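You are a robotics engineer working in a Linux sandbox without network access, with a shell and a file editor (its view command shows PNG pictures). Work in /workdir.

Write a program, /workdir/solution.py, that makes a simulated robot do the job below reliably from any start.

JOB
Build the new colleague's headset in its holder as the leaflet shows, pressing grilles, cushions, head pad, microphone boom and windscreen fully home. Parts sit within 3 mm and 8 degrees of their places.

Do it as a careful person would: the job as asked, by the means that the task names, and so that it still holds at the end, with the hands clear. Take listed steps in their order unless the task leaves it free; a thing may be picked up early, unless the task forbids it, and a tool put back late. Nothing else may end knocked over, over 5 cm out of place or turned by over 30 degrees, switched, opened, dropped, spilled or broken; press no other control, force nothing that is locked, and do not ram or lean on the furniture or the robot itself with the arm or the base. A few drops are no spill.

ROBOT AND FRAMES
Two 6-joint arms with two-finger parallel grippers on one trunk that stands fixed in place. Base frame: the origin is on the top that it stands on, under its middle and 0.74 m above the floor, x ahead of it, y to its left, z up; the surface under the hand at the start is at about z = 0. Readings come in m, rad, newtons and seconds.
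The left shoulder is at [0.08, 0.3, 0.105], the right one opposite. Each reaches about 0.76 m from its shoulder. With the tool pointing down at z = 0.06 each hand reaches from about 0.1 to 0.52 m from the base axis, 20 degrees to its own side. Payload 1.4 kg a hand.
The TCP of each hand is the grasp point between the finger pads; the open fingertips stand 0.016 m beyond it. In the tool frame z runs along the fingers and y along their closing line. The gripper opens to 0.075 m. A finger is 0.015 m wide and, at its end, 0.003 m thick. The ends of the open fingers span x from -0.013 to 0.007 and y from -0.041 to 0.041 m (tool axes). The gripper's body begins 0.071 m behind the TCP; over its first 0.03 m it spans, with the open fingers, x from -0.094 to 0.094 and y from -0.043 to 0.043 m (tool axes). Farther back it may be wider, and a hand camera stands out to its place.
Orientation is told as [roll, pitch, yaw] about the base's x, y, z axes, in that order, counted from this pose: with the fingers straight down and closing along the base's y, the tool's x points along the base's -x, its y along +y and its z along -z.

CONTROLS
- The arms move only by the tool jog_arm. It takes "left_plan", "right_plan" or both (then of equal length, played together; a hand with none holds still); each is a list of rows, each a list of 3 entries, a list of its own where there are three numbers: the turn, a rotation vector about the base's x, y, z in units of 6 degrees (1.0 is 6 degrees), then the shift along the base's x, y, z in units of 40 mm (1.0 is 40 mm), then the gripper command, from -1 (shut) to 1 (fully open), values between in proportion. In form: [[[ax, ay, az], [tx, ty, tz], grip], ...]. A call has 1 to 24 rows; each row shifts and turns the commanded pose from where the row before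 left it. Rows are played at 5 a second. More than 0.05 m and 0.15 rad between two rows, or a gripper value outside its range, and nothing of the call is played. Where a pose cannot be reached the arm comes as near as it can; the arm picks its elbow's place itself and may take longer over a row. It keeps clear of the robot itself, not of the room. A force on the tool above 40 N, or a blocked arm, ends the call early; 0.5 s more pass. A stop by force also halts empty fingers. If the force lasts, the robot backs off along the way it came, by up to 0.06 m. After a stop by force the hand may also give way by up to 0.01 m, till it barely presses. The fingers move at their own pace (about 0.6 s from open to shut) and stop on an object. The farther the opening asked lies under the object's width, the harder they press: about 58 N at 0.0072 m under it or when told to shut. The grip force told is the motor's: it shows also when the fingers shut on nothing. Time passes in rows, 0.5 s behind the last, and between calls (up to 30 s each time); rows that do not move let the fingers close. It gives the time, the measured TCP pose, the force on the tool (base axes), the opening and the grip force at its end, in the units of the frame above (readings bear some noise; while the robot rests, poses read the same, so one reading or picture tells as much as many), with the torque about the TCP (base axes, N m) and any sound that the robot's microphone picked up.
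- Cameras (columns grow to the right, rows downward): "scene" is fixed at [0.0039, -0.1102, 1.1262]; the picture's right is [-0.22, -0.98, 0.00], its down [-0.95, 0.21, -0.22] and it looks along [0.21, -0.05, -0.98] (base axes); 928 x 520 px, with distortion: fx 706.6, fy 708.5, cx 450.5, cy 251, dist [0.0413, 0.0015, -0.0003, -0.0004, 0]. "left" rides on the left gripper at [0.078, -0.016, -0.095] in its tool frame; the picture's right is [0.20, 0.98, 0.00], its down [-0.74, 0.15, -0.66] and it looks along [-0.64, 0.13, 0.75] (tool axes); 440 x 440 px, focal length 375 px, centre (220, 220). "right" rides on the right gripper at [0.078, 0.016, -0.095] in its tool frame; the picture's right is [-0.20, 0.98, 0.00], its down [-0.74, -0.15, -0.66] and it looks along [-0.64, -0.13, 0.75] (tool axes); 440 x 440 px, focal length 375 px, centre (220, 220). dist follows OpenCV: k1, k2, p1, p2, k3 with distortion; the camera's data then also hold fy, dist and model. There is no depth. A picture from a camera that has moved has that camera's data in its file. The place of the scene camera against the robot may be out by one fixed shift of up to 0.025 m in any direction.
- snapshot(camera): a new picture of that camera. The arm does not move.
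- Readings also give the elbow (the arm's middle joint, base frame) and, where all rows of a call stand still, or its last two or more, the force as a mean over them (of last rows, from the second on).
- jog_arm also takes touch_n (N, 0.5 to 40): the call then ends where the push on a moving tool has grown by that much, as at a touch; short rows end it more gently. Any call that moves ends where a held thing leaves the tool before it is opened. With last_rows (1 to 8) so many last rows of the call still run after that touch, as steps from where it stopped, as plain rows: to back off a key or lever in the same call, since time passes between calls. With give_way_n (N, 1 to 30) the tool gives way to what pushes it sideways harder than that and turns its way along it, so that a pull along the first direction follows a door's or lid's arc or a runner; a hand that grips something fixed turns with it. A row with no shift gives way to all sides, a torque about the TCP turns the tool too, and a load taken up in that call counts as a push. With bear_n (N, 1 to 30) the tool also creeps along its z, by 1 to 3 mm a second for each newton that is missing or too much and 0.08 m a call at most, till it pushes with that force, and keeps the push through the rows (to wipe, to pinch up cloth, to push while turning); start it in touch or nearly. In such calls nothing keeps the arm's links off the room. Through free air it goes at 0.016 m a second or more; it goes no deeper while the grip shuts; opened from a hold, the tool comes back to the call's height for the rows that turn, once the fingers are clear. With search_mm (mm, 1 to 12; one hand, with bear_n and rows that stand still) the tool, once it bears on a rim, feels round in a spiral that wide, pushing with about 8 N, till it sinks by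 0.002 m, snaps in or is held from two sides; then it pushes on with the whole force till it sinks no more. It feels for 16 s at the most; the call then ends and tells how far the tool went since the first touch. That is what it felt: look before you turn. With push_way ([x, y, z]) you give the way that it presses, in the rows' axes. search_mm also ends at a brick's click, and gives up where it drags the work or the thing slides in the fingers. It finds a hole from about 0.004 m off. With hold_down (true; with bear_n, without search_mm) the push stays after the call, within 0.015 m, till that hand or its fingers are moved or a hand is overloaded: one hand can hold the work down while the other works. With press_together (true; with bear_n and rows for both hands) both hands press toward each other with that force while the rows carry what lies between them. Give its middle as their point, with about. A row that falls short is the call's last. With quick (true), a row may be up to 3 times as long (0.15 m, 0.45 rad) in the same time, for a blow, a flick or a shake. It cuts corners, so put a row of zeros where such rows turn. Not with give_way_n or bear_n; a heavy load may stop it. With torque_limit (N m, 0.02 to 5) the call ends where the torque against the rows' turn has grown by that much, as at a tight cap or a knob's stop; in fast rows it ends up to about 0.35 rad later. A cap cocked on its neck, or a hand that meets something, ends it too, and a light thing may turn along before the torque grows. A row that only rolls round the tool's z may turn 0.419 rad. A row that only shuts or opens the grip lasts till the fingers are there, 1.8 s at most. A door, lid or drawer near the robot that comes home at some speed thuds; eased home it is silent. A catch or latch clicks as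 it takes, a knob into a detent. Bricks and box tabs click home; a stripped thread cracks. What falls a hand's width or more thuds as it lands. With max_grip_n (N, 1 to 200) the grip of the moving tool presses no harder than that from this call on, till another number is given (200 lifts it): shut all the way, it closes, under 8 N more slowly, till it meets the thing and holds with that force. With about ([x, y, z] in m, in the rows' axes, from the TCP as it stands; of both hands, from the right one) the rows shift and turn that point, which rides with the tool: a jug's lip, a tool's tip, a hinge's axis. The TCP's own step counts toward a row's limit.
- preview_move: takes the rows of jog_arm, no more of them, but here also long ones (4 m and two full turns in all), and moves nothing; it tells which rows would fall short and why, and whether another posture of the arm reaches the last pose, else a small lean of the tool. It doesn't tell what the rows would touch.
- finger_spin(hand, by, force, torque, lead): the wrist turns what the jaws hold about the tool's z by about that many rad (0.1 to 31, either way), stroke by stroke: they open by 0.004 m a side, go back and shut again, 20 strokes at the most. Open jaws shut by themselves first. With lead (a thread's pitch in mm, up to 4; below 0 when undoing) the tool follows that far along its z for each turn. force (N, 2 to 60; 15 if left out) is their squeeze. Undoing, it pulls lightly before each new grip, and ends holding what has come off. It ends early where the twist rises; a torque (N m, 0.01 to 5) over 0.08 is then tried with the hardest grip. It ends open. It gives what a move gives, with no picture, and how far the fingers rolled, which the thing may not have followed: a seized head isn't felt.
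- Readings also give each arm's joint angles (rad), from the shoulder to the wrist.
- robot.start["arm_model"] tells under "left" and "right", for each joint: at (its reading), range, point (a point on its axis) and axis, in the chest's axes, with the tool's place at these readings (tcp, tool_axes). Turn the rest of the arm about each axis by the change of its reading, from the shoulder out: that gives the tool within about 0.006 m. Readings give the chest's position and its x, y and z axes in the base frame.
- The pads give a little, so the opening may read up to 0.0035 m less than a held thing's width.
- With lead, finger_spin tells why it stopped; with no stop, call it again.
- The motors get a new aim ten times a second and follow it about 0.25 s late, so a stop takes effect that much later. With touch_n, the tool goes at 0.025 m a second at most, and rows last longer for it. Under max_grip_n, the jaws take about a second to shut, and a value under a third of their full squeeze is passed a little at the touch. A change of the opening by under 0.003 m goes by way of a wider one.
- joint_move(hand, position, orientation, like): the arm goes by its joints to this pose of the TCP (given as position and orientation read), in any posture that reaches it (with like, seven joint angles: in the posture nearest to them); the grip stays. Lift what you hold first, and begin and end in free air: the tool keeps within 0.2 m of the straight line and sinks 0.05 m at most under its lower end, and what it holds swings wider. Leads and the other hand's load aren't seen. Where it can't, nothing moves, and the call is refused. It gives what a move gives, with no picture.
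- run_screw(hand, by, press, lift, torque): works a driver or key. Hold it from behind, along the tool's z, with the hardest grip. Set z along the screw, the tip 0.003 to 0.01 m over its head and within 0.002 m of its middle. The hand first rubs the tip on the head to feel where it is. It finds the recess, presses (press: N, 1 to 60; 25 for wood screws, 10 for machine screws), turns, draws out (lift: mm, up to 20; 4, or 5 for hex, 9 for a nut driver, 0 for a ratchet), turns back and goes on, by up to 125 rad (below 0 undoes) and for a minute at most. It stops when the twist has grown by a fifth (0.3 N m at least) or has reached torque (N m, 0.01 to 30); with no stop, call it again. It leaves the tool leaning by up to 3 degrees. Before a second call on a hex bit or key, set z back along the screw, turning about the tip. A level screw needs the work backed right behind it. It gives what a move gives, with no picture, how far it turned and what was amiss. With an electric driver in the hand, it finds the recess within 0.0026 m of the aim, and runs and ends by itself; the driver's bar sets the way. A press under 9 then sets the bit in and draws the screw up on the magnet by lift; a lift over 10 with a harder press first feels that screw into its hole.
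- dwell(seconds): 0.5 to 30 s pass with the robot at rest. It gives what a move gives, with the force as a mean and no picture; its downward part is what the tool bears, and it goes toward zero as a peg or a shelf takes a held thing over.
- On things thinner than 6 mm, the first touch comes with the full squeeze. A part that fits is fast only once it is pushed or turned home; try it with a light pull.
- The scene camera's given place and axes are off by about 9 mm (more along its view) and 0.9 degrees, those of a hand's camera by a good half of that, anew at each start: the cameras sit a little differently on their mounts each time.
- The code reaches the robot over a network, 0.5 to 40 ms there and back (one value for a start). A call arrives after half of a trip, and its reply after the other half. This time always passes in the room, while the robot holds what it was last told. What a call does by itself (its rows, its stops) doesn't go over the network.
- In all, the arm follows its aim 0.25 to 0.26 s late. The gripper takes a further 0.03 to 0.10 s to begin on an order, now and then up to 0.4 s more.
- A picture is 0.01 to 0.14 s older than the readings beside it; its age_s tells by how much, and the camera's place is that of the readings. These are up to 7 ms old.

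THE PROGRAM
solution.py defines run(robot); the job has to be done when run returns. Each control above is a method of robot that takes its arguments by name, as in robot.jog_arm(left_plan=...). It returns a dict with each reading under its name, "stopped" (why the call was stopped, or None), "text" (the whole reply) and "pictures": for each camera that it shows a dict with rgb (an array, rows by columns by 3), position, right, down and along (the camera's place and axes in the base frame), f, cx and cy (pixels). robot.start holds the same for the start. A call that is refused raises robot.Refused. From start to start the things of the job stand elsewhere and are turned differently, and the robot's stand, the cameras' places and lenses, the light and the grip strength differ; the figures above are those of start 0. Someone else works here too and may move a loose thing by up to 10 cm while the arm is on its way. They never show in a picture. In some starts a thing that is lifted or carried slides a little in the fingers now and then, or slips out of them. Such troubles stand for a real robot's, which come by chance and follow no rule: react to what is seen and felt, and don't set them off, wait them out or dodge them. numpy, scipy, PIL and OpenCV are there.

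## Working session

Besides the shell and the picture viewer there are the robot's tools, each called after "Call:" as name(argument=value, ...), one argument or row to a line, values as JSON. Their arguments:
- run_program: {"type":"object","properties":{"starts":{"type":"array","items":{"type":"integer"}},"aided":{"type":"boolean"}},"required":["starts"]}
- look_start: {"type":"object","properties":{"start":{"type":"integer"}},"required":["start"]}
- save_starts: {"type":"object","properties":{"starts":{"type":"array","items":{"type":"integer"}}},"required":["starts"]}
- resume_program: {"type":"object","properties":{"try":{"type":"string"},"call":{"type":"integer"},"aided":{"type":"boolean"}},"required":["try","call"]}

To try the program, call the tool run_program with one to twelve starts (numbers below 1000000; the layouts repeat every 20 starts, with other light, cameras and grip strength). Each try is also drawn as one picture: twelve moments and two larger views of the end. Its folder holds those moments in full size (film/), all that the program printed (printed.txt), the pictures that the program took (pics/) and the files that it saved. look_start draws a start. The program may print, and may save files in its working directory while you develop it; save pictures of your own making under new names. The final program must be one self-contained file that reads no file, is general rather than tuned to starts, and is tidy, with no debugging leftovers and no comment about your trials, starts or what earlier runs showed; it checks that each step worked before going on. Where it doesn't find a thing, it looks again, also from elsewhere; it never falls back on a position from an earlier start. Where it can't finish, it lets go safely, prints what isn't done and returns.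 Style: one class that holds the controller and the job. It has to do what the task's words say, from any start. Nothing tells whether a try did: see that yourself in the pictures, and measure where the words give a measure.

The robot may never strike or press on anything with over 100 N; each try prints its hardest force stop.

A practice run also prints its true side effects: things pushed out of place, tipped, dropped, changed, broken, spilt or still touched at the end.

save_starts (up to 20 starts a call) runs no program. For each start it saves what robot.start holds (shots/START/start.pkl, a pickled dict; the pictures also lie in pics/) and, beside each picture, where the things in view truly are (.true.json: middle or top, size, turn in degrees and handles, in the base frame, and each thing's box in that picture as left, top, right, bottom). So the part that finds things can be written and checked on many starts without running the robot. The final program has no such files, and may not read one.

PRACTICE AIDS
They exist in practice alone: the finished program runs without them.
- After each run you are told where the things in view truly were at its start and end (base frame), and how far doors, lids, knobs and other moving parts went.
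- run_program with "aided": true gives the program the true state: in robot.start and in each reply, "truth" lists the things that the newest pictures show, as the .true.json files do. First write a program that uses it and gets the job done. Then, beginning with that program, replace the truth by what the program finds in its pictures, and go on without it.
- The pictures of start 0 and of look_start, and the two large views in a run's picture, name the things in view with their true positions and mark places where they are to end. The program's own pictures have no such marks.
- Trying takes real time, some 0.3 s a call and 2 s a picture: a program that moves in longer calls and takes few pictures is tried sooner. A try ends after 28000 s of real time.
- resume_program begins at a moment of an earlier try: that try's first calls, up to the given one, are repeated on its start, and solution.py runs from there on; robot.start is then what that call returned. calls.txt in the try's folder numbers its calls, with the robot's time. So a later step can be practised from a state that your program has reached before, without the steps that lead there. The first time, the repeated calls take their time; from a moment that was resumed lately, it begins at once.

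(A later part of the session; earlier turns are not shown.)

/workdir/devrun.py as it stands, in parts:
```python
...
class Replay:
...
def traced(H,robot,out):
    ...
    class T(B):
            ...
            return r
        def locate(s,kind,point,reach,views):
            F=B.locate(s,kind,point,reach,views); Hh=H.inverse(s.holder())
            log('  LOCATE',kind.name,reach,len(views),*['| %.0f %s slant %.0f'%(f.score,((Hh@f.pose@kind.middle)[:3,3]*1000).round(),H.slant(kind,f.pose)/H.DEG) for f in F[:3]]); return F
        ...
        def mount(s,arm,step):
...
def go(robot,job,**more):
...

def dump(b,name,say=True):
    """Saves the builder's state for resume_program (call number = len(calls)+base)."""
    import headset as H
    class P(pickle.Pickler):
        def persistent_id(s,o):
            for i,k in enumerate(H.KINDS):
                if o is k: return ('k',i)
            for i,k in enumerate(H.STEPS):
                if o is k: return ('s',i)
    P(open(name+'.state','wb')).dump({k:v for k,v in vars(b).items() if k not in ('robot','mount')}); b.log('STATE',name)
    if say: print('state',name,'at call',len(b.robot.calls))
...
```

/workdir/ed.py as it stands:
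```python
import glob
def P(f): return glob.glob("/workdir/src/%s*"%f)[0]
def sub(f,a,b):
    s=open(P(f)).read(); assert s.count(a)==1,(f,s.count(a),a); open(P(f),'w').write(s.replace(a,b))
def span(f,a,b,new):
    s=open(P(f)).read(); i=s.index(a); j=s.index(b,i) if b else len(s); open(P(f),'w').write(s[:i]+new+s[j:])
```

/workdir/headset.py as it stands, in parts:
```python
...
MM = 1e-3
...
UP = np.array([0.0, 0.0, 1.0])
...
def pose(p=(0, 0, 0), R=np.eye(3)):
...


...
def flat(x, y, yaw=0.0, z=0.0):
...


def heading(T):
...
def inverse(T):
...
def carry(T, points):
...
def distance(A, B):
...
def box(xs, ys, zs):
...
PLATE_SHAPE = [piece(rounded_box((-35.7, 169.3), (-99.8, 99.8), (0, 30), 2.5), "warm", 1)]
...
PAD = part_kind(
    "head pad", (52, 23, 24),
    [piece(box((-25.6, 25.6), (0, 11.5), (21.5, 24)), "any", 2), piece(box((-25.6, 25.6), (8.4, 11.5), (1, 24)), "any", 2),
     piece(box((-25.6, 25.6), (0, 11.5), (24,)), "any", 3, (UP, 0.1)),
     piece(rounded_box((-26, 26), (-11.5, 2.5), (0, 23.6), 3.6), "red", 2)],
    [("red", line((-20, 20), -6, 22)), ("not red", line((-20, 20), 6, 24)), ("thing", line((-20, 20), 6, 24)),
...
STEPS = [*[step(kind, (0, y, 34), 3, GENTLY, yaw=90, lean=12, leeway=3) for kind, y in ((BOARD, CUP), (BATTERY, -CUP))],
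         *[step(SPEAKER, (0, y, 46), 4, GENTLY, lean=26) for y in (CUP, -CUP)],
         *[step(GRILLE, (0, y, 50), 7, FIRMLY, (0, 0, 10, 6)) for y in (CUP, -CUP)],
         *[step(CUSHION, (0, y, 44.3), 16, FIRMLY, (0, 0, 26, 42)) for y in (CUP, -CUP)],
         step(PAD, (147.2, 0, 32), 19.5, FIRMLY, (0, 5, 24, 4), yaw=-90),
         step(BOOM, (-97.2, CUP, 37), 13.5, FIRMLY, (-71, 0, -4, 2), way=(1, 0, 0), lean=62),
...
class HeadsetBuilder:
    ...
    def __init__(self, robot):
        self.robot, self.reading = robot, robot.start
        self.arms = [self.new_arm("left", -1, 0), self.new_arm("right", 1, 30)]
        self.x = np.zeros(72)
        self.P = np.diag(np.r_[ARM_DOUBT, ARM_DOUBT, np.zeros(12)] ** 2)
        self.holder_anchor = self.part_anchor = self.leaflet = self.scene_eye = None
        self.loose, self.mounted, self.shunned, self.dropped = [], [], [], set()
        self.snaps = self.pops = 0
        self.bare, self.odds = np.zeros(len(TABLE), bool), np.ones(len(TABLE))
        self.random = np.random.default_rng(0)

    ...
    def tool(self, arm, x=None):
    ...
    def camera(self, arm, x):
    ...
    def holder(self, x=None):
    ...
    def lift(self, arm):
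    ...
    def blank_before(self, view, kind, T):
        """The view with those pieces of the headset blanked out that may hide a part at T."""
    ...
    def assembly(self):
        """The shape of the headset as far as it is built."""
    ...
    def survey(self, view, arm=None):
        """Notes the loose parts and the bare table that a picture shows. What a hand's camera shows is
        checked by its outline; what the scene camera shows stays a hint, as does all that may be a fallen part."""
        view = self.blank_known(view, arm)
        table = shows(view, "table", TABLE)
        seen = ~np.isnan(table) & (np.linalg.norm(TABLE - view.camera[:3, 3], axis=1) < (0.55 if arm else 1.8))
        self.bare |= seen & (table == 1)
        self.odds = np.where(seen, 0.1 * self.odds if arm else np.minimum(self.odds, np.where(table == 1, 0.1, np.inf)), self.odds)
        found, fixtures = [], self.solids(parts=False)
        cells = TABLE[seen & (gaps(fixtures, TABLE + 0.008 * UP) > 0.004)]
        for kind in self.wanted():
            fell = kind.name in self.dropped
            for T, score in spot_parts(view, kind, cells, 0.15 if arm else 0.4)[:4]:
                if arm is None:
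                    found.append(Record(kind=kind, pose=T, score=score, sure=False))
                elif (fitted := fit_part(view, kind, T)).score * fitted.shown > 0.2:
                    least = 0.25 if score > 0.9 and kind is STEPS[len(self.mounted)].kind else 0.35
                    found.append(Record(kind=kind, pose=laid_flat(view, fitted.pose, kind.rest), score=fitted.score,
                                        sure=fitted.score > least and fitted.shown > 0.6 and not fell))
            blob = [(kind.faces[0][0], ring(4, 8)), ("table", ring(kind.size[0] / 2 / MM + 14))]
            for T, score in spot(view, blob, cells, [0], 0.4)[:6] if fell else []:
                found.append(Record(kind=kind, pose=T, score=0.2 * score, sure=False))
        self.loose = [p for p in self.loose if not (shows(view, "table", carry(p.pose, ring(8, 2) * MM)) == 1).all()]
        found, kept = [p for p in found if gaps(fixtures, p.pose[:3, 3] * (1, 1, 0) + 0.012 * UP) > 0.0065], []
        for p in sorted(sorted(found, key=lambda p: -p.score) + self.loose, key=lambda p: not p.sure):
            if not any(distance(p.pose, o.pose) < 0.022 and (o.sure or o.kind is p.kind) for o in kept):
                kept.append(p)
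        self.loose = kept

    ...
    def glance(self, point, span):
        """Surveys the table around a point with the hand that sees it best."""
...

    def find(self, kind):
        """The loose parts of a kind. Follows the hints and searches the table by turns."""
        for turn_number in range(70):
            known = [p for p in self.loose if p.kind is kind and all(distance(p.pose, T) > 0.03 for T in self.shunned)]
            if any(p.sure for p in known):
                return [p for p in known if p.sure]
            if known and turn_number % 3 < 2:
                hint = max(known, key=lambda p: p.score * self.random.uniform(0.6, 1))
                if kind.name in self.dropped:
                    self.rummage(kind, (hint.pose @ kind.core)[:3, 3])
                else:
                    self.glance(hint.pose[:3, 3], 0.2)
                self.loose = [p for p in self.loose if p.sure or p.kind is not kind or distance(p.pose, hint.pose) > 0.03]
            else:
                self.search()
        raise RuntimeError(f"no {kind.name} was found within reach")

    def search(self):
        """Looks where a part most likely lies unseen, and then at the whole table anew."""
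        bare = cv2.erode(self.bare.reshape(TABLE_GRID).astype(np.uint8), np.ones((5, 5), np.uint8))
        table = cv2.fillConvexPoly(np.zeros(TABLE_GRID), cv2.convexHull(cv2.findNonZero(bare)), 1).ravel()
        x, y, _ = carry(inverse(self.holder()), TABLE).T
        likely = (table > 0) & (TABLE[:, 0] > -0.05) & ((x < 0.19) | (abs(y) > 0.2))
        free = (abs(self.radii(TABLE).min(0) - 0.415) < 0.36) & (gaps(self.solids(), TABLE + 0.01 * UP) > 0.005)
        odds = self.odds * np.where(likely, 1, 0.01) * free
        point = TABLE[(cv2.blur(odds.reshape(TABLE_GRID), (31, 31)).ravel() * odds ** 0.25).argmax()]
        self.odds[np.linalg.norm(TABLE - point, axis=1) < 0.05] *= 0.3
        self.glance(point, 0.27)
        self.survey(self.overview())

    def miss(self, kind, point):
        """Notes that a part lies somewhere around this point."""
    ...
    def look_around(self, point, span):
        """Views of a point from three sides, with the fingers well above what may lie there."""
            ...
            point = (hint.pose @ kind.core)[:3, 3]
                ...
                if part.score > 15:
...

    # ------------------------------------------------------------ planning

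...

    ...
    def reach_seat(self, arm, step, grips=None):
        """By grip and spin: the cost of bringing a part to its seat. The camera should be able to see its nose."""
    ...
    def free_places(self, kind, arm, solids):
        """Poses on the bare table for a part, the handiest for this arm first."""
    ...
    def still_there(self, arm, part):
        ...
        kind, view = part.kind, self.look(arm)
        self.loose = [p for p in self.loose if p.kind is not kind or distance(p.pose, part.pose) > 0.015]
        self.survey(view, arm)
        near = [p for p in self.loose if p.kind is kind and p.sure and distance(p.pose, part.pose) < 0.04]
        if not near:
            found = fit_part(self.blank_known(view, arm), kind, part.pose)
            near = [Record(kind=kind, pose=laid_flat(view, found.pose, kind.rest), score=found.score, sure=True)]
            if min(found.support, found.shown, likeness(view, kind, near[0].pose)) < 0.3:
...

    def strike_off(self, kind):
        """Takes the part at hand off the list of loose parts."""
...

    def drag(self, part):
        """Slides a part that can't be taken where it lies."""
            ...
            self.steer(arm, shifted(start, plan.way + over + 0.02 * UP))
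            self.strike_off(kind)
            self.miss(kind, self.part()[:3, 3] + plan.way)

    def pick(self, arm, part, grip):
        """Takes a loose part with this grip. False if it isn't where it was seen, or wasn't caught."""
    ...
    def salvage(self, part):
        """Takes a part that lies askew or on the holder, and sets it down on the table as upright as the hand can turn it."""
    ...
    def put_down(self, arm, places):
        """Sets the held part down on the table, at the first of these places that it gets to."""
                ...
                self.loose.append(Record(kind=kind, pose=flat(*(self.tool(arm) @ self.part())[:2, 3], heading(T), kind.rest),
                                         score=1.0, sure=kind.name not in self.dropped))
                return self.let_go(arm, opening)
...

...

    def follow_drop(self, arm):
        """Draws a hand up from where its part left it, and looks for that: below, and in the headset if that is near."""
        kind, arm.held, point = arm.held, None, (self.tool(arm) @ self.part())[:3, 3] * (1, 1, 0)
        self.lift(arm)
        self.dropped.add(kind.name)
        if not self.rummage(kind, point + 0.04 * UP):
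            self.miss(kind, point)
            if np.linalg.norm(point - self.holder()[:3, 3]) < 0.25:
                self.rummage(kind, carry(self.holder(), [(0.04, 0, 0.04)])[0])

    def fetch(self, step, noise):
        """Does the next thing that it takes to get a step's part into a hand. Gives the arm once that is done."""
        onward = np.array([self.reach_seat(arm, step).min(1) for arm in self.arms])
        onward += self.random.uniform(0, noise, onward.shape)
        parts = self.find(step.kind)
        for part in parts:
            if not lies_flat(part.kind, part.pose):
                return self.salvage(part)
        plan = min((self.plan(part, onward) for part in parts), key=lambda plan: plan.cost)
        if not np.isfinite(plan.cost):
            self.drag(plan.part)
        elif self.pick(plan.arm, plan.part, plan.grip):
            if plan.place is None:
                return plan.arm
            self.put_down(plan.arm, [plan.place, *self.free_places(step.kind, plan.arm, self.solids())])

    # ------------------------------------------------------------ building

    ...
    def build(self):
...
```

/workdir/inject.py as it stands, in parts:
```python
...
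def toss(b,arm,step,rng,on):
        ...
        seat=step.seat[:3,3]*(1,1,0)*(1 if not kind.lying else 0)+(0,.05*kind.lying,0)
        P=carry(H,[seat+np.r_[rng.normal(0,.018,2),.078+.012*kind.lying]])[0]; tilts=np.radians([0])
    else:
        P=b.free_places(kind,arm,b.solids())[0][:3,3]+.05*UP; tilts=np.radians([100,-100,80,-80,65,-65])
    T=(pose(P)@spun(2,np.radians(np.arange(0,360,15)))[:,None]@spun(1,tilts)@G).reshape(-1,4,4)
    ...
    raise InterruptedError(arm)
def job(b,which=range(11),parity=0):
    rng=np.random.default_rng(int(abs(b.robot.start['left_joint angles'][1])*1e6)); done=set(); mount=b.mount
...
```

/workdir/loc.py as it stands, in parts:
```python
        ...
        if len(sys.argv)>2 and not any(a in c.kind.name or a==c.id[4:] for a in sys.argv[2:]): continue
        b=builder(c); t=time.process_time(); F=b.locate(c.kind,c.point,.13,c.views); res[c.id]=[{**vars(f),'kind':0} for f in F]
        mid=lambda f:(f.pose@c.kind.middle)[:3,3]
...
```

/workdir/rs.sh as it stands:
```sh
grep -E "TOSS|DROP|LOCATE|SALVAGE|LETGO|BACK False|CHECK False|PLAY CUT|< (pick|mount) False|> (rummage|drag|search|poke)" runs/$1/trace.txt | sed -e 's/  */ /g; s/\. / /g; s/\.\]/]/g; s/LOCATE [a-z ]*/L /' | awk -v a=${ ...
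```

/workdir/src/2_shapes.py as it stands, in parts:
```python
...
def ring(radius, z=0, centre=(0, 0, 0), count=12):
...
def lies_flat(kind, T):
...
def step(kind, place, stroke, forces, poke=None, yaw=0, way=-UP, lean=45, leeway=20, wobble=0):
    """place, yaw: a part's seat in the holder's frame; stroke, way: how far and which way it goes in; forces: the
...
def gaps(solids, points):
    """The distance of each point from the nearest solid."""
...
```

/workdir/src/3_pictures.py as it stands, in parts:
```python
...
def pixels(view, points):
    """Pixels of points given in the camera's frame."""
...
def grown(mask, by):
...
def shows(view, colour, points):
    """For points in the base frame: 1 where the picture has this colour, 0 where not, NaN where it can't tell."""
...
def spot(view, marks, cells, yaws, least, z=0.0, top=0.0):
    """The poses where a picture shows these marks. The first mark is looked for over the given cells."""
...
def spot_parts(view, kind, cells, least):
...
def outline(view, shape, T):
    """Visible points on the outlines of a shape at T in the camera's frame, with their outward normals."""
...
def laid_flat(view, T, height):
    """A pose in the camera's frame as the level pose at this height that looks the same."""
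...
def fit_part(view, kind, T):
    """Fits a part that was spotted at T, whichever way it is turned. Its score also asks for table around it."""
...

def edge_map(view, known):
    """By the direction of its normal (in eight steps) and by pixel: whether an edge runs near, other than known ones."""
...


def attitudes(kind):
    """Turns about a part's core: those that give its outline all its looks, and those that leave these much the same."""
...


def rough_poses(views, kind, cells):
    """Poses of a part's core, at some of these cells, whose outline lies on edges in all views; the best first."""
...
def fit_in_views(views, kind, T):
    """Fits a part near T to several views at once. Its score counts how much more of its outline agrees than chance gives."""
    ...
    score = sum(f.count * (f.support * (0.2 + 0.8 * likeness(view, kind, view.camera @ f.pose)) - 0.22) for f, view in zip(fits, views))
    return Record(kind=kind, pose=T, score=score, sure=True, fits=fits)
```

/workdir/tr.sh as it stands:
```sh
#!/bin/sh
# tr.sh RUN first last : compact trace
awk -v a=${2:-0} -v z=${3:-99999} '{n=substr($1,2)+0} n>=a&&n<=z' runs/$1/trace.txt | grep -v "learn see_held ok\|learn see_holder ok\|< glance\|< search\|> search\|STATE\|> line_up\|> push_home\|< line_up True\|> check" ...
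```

```bash
cd /workdir && ./tr.sh 040_start2 247 257 | cut -c1-150; python3 - <<'E'
from ed import *
sub('4','[], [], [], set()','[], [], [], {}')
span('5','''            fell = kind.name''','''        self.loose = [p for p in self.loose if not (shows''','''            for T, score in spot_parts(view, kind, cells, 0.15 if arm else 0.4)[:4]:
                if arm is None:
                    found.append(Record(kind=kind, pose=T, score=score, sure=False))
                elif (fitted := fit_part(view, kind, T)).score * fitted.shown > 0.2:
                    least = 0.25 if score > 0.9 and kind is STEPS[len(self.mounted)].kind else 0.35
                    found.append(Record(kind=kind, pose=laid_flat(view, fitted.pose, kind.rest), score=fitted.score,
                                        sure=fitted.score > least and fitted.shown > 0.6))
            if kind.name in self.dropped:
                found += [Record(kind=kind, pose=T, score=0.3 * np.exp(-distance(T, self.dropped[kind.name]) / 0.15), sure=False)
                          for T, _ in spot_blobs(view, kind, cells)]
''')
sub('5','''what the scene camera shows stays a hint, as does all that may be a fallen part."""''','''what the scene camera shows stays a hint, as do blobs that may be a fallen part."""''')
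sub('3','''def edge_map(''','''def spot_blobs(view, kind, cells):
    marks = [(kind.faces[0][0], ring(min(0.3 * kind.size[1] / MM, 7), 8)), ("table", ring(kind.size[0] / 2 / MM + 14))]
    return spot(view, marks, cells, [0], 0.4)


def edge_map(''')
span('6','    def find(','    def search','''    def find(self, kind):
        """The loose parts of a kind. Follows the hints and searches the table by turns."""
        followed = []
        for turn_number in range(70):
            known = [p for p in self.loose if p.kind is kind and all(distance(p.pose, T) > 0.03 for T in self.shunned)]
            if any(p.sure for p in known):
                return [p for p in known if p.sure]
            if known and turn_number % 3 < 2:
                hint = max(known, key=lambda p: p.score * 0.3 ** sum(distance(p.pose, T) < 0.04 for T in followed))
                followed.append(hint.pose)
                self.glance(hint.pose[:3, 3], 0.2)
                if kind.name in self.dropped and not any(p.sure for p in self.nearby(kind, hint.pose, 0.04)):
                    self.rummage(kind, hint.pose, 0.1)
                self.strike_off([p for p in self.nearby(kind, hint.pose, 0.03) if not p.sure])
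            else:
                self.search()
        raise RuntimeError(f"no {kind.name} was found within reach")

    def nearby(self, kind, T, reach):
        return [p for p in self.loose if p.kind is kind and np.hypot(*(p.pose - T)[:2, 3]) < reach]

    def strike_off(self, parts):
        self.loose = [p for p in self.loose if not any(p is part for part in parts)]

''')
span('6','    def locate(','    # ------------------------------------------------------------ planning','''    def locate(self, kind, point, reach, views, guesses):
        """The separate poses, within reach of a point, at which these views show a part that lies anyhow; the best first."""
        masked, solids, pitch = [], self.solids(frame=False), np.clip(kind.size[0] / 8, 0.003, 0.005)
        for view in views:
            T, known = inverse(view.camera) @ self.holder(), np.zeros_like(view.hidden)
            edges = pixels(view, carry(T, outline(view, PLATE_SHAPE + self.assembly(), T).points))
            known[tuple(np.int32(np.round(edges)).T[::-1])] = True
            view.edges = edge_map(view, grown(known, 2))
            masked.append(Record(**{**vars(view), "hidden": view.hidden | grown(known, 2)}))
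        cells = box(*[np.arange(-reach, reach, pitch)] * 2, np.arange(0.005, 0.095, pitch)) + point * (1, 1, 0)
        borne = np.minimum(gaps(self.solids(), cells), cells[:, 2]) < kind.size[0] / 2 + 0.003
        cells = coloured_cells(views, kind, cells[borne & (gaps(solids, cells) > 0.002)])
        fits, found = [], []
        for T in [T @ kind.core for T in guesses] + (rough_poses(views, kind, cells)[:8] if len(cells) else []):
            free = [self.blank_before(view, kind, T @ inverse(kind.core)) for view in masked]
            fits += [fit_in_views(free, kind, T @ flip @ inverse(kind.core)) for flip in attitudes(kind)[1]]
        for part in sorted(fits, key=lambda part: -part.score):
            if gaps(solids, (part.pose @ kind.core)[:3, 3]) > 0 and all(distance(part.pose, p.pose) > kind.size[0] for p in found):
                found.append(part)
        return found

    def rummage(self, kind, T, reach):
        """Looks from several sides for parts that lie anyhow around T, and lists them anew. What seemed to lie flat there
        stays listed if these views tell nothing better."""
        point = (T @ kind.core)[:3, 3]
        views = self.look_around(point, 0.17 + 0.6 * reach)
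        listed = self.nearby(kind, T, reach)
        self.strike_off(listed)
        found = [p for p in self.locate(kind, point, reach, views, [p.pose for p in listed][:4]) if p.score > 14]
        for part in found:
            self.strike_off(self.nearby(kind, part.pose, 0.03))
            if lies_flat(kind, part.pose):
                part.pose = flat(*part.pose[:2, 3], heading(part.pose), kind.rest)
        found = found or [p for p in listed if p.sure and lies_flat(kind, p.pose)]
        self.loose += found
        return found

''')
sub('3','''def attitudes(''','''def coloured_cells(views, kind, cells):
    """Those cells around which two or more views show a part's colour."""
    count, hits = np.zeros((2, len(cells)))
    for view in views:
        seen = shows(view, kind.faces[0][0], cells[:, None] + ring(0.38 * kind.size[1], count=6) @ view.camera[:3, :3].T)
        count, hits = count + np.isfinite(seen).sum(1), hits + np.nansum(seen, 1)
    return cells[(count > 8) & (hits > count * (0.2 if kind is PAD else 0.6))]


def attitudes(''')
sub('3',', sure=True, fits=fits)',', sure=True)')
span('6','    def strike_off(self, kind):','    def drag','')
s=open(P('6')).read().replace('self.strike_off(kind)','self.strike_off(self.nearby(kind, self.part(), 0.02))'); open(P('6'),'w').write(s)
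sub('6','''        self.loose = [p for p in self.loose if p.kind is not kind or distance(p.pose, part.pose) > 0.015]
        self.survey(view, arm)
        near = [p for p in self.loose if p.kind is kind and p.sure and distance(p.pose, part.pose) < 0.04]
''','''        self.strike_off(self.nearby(kind, part.pose, 0.015))
        self.survey(view, arm)
        near = [p for p in self.nearby(kind, part.pose, 0.04) if p.sure]
''')
sub('6','score=1.0, sure=kind.name not in self.dropped))','score=1.0, sure=lies_flat(kind, T)))')
span('6','    def follow_drop(',None,'''    def follow_drop(self, arm):
        """Draws a hand up from where its part left it, and looks for that: below, and in the headset if that is near."""
        kind, arm.held, below = arm.held, None, flat(*(self.tool(arm) @ self.part())[:2, 3], 0, 0.03)
        self.lift(arm)
        self.dropped[kind.name] = below
        if not self.rummage(kind, below, 0.13):
            self.miss(kind, below[:3, 3])
            if distance(below, self.holder()) < 0.25:
                self.rummage(kind, self.holder() @ pose((0.04, 0, 0.03)), 0.13)

    def fetch(self, step, noise):
        """Does the next thing that it takes to get a step's part into a hand. Gives the arm once that is done."""
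        kind, parts = step.kind, self.find(step.kind)
        if kind.name in self.dropped:
            parts = self.rummage(kind, min(parts, key=lambda p: lies_flat(kind, p.pose)).pose, 0.035)[:1]
            if not parts or not lies_flat(kind, parts[0].pose):
                return self.salvage(*parts) if parts else None
        onward = np.array([self.reach_seat(arm, step).min(1) for arm in self.arms])
        onward += self.random.uniform(0, noise, onward.shape)
        plan = min((self.plan(part, onward) for part in parts), key=lambda plan: plan.cost)
        if not np.isfinite(plan.cost):
            self.drag(plan.part)
        elif self.pick(plan.arm, plan.part, plan.grip):
            if plan.place is None:
                return plan.arm
            self.put_down(plan.arm, [plan.place, *self.free_places(kind, plan.arm, self.solids())])
''')
s=open('devrun.py').read()
s=s.replace("def locate(s,kind,point,reach,views):\n            F=B.locate(s,kind,point,reach,views)","def locate(s,kind,point,reach,views,g):\n            F=B.locate(s,kind,point,reach,views,g)")
open('devrun.py','w').write(s)
s=open('loc.py').read().replace(".13,c.views)",".13,c.views,[])"); open('loc.py','w').write(s)
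s=open('inject.py').read()
s=s[:s.index('def job(')]+'''def job(b,on={},tries=3):
    """on: step number -> drop over the holder (1) or over the table (0); repeated till a salvage was needed."""
    rng=np.random.default_rng(int(abs(b.robot.start['left_joint angles'][1])*1e6)); count={}; mount,salvage=b.mount,b.salvage
    def faulty(arm,step):
        i=len(b.mounted)
        if i in on and count.get(i,0)<tries:
            count[i]=count.get(i,0)+1; toss(b,arm,step,rng,on[i])
        return mount(arm,step)
    def noted(part):
        count[len(b.mounted)]=99; return salvage(part)
    b.mount,b.salvage=faulty,noted
    b.build()
'''
s=s.replace("b.solids())[0][:3,3]+.05*UP; tilts=np.radians([100,-100,80,-80,65,-65])","b.solids())[0][:3,3]+rng.uniform(.055,.085)*UP; tilts=np.radians([130,-130,115,-115,100,-100,85,-85,65,-65])")
s=s.replace("rng.normal(0,.018,2)","rng.normal(0,.012,2)+(.008,0)")
open('inject.py','w').write(s)
s=open('devrun.py').read().replace("('robot','mount')","('robot','mount','salvage')"); open('devrun.py','w').write(s)
E
sed -i 's/(rummage|drag|search|poke)/(drag|poke)/' rs.sh; sh mk.sh; python3 -c "import headset"; cat > solution.py <<'E'
import sys,os; sys.path.insert(0,'/workdir')
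from inject import *
PLAN={'1':{0:0,1:1,2:0,4:0,8:0,10:1},'1x':{},'18':{0:1,1:0,3:1,5:0,8:1,9:1}}
def run(robot): go(robot,lambda b: job(b,PLAN[os.getcwd().split('start')[-1]]))
E
```

```text
[247] LOCATE battery 0.03 3 | 38 [-99. 24. 7.] slant 88
[247] < rummage True
[247] < follow_drop None
[247] > salvage battery
[247] SALVAGE cost 0.81 right w 25 open 39 tilt 36
[251] learn see_part ok sup 0.41 n 71 surp 0 [ 1.8 -0.1 0. -4.1 -3.1 -18.4]
[253] learn see_part ok sup 0.36 n 73 surp 0 [-0.2 0.1 -0.1 -5.7 -5.7 -4.2]
[255] learn see_part NO sup 0.34 n 75 surp 8 [ -0.2 -3.6 -1.5 -22.7 6.7 -4.7]
[256] < salvage None
[256] > rummage battery
```

Call:
run_program(
  starts=[1,18],
)

```text
start 1: the program ran to its end; ended at 3655 s after 2157 calls; force stops 0; side effects: none; picture: runs/041_start1/film.png
truly, at the start (base frame, m): radio board middle [0.369, 0.24, 0.006], turned -172.0 degrees; headset battery middle [0.117, -0.436, 0.006], turned -67.0 degrees; speaker middle [0.105, -0.049, 0.006], turned -25.0 degrees; speaker middle [0.382, -0.357, 0.006], turned -172.0 degrees; speaker grille middle [0.326, 0.024, 0.005], turned 168.0 degrees; ear cushion middle [0.534, 0.11, 0.013], turned 172.0 degrees; speaker grille middle [0.181, -0.111, 0.005], turned -117.0 degrees; ear cushion middle [0.555, -0.494, 0.013], turned -7.0 degrees; head pad middle [0.214, -0.294, 0.012], turned 150.0 degrees; microphone boom middle [0.269, 0.148, 0.006], turned -2.0 degrees; foam windscreen middle [0.239, -0.469, 0.011], turned -7.0 degrees; headset frame middle [0.334, -0.15, 0.041], turned -90.0 degrees; leaflet middle [0.573, -0.183, 0.133], turned -88.0 degrees
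truly, at the end (base frame, m): speaker grille middle [0.278, -0.1, 0.055], turned -150.0 degrees; ear cushion middle [0.279, -0.2, 0.057], turned -127.0 degrees; speaker grille middle [0.279, -0.2, 0.055], turned 0.0 degrees; ear cushion middle [0.278, -0.1, 0.057], turned 102.0 degrees; head pad middle [0.178, 0.024, 0.012], turned -91.0 degrees; microphone boom middle [0.27, 0.156, 0.006], turned -3.0 degrees; foam windscreen middle [0.239, -0.469, 0.011], turned -7.0 degrees; headset frame middle [0.333, -0.15, 0.041], turned -90.0 degrees
Stopped: no head pad was found within reach. Not mounted: head pad, microphone boom, windscreen
cpu 475

start 18: the program ran to its end; ended at 2178 s after 1374 calls; force stops 0; side effects: none; picture: runs/041_start18/film.png
truly, at the start (base frame, m): radio board middle [0.353, 0.016, 0.006], turned 128.0 degrees; headset battery middle [0.255, -0.457, 0.006], turned -43.0 degrees; speaker middle [0.42, 0.016, 0.006], turned 30.0 degrees; speaker middle [0.183, -0.363, 0.006], turned -168.0 degrees; speaker grille middle [0.133, 0.118, 0.005], turned -68.0 degrees; ear cushion middle [0.329, 0.268, 0.013], turned 176.0 degrees; speaker grille middle [0.074, -0.479, 0.005], turned 174.0 degrees; ear cushion middle [0.288, -0.648, 0.013], turned 18.0 degrees; head pad middle [0.209, -0.533, 0.012], turned -113.0 degrees; microphone boom middle [0.255, -0.001, 0.006], turned 0.0 degrees; foam windscreen middle [0.424, -0.605, 0.011], turned 10.0 degrees; headset frame middle [0.334, -0.2, 0.041], turned -90.0 degrees
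truly, at the end (base frame, m): speaker grille middle [0.279, -0.15, 0.055], turned -50.0 degrees; ear cushion middle [0.279, -0.25, 0.057], turned 155.0 degrees; speaker grille middle [0.279, -0.25, 0.055], turned 81.0 degrees; ear cushion middle [0.279, -0.15, 0.057], turned 17.0 degrees; head pad middle [0.398, -0.192, 0.042], turned -80.0 degrees; microphone boom middle [0.254, -0.001, 0.006], turned 0.0 degrees; foam windscreen middle [0.424, -0.605, 0.011], turned 10.0 degrees; headset frame middle [0.333, -0.2, 0.041], turned -90.0 degrees
Stopped: no head pad was found within reach. Not mounted: head pad, microphone boom, windscreen
cpu 271
```

```bash
cd /workdir; ls; cat solution.py; wc -l src/*.py; cat rs.sh
```

```text
__pycache__
aims.py
atlib.py
ba.py
ba0.py
ba_band.py
ba_boom.py
ba_views.py
calls.py
collect.py
detgal.py
dettest.py
dev.py
devrun.py
devview.py
dt2.py
dt3.py
ed.py
exp.py
explib.py
feas.py
finger.pkl
fitfinger.py
fitholder.py
fitparts.py
gal.py
gr.py
headset.py
headset033.py
headset034.py
headset035.py
headset039.py
holder.pkl
inject.py
kin.py
lastpics.py
loc.py
locshow.py
mk.sh
mkstate.py
parts.pkl
pics
pics.py
poses0.pkl
prev.py
rawpics.py
reachmap.py
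rectv.py
refit.py
rep.py
replay.py
rs.sh
runs
shim.py
shots
show.py
slides.py
solution.py
src
src_ctx4
src_ctx5
src_ctx6
src_ctx7
src_ctx8
start0
surveys.py
survtest.py
svlib.py
t.py
tools.py
toss.py
tosslib.py
tr.sh
v
vis.py
zoom.py
import sys,os; sys.path.insert(0,'/workdir')
from inject import *
PLAN={'1':{0:0,1:1,2:0,4:0,8:0,10:1},'1x':{},'18':{0:1,1:0,3:1,5:0,8:1,9:1}}
def run(robot): go(robot,lambda b: job(b,PLAN[os.getcwd().split('start')[-1]]))
   120 src/1_geometry.py
   310 src/2_shapes.py
   334 src/3_pictures.py
   370 src/4_control.py
   214 src/5_seeing.py
   408 src/6_handling.py
   202 src/7_building.py
     4 src/9_run.py
  1962 total
grep -E "TOSS|DROP|LOCATE|SALVAGE|LETGO|BACK False|CHECK False|PLAY CUT|< (pick|mount) False|> (drag|poke)" runs/$1/trace.txt | sed -e 's/  */ /g; s/\. / /g; s/\.\]/]/g; s/LOCATE [a-z ]*/L /' | awk -v a=${2:-0} -v z=${3:-99999} '{n=substr($1,2)+0} n>=a&&n<=z' | cut -c1-150
```

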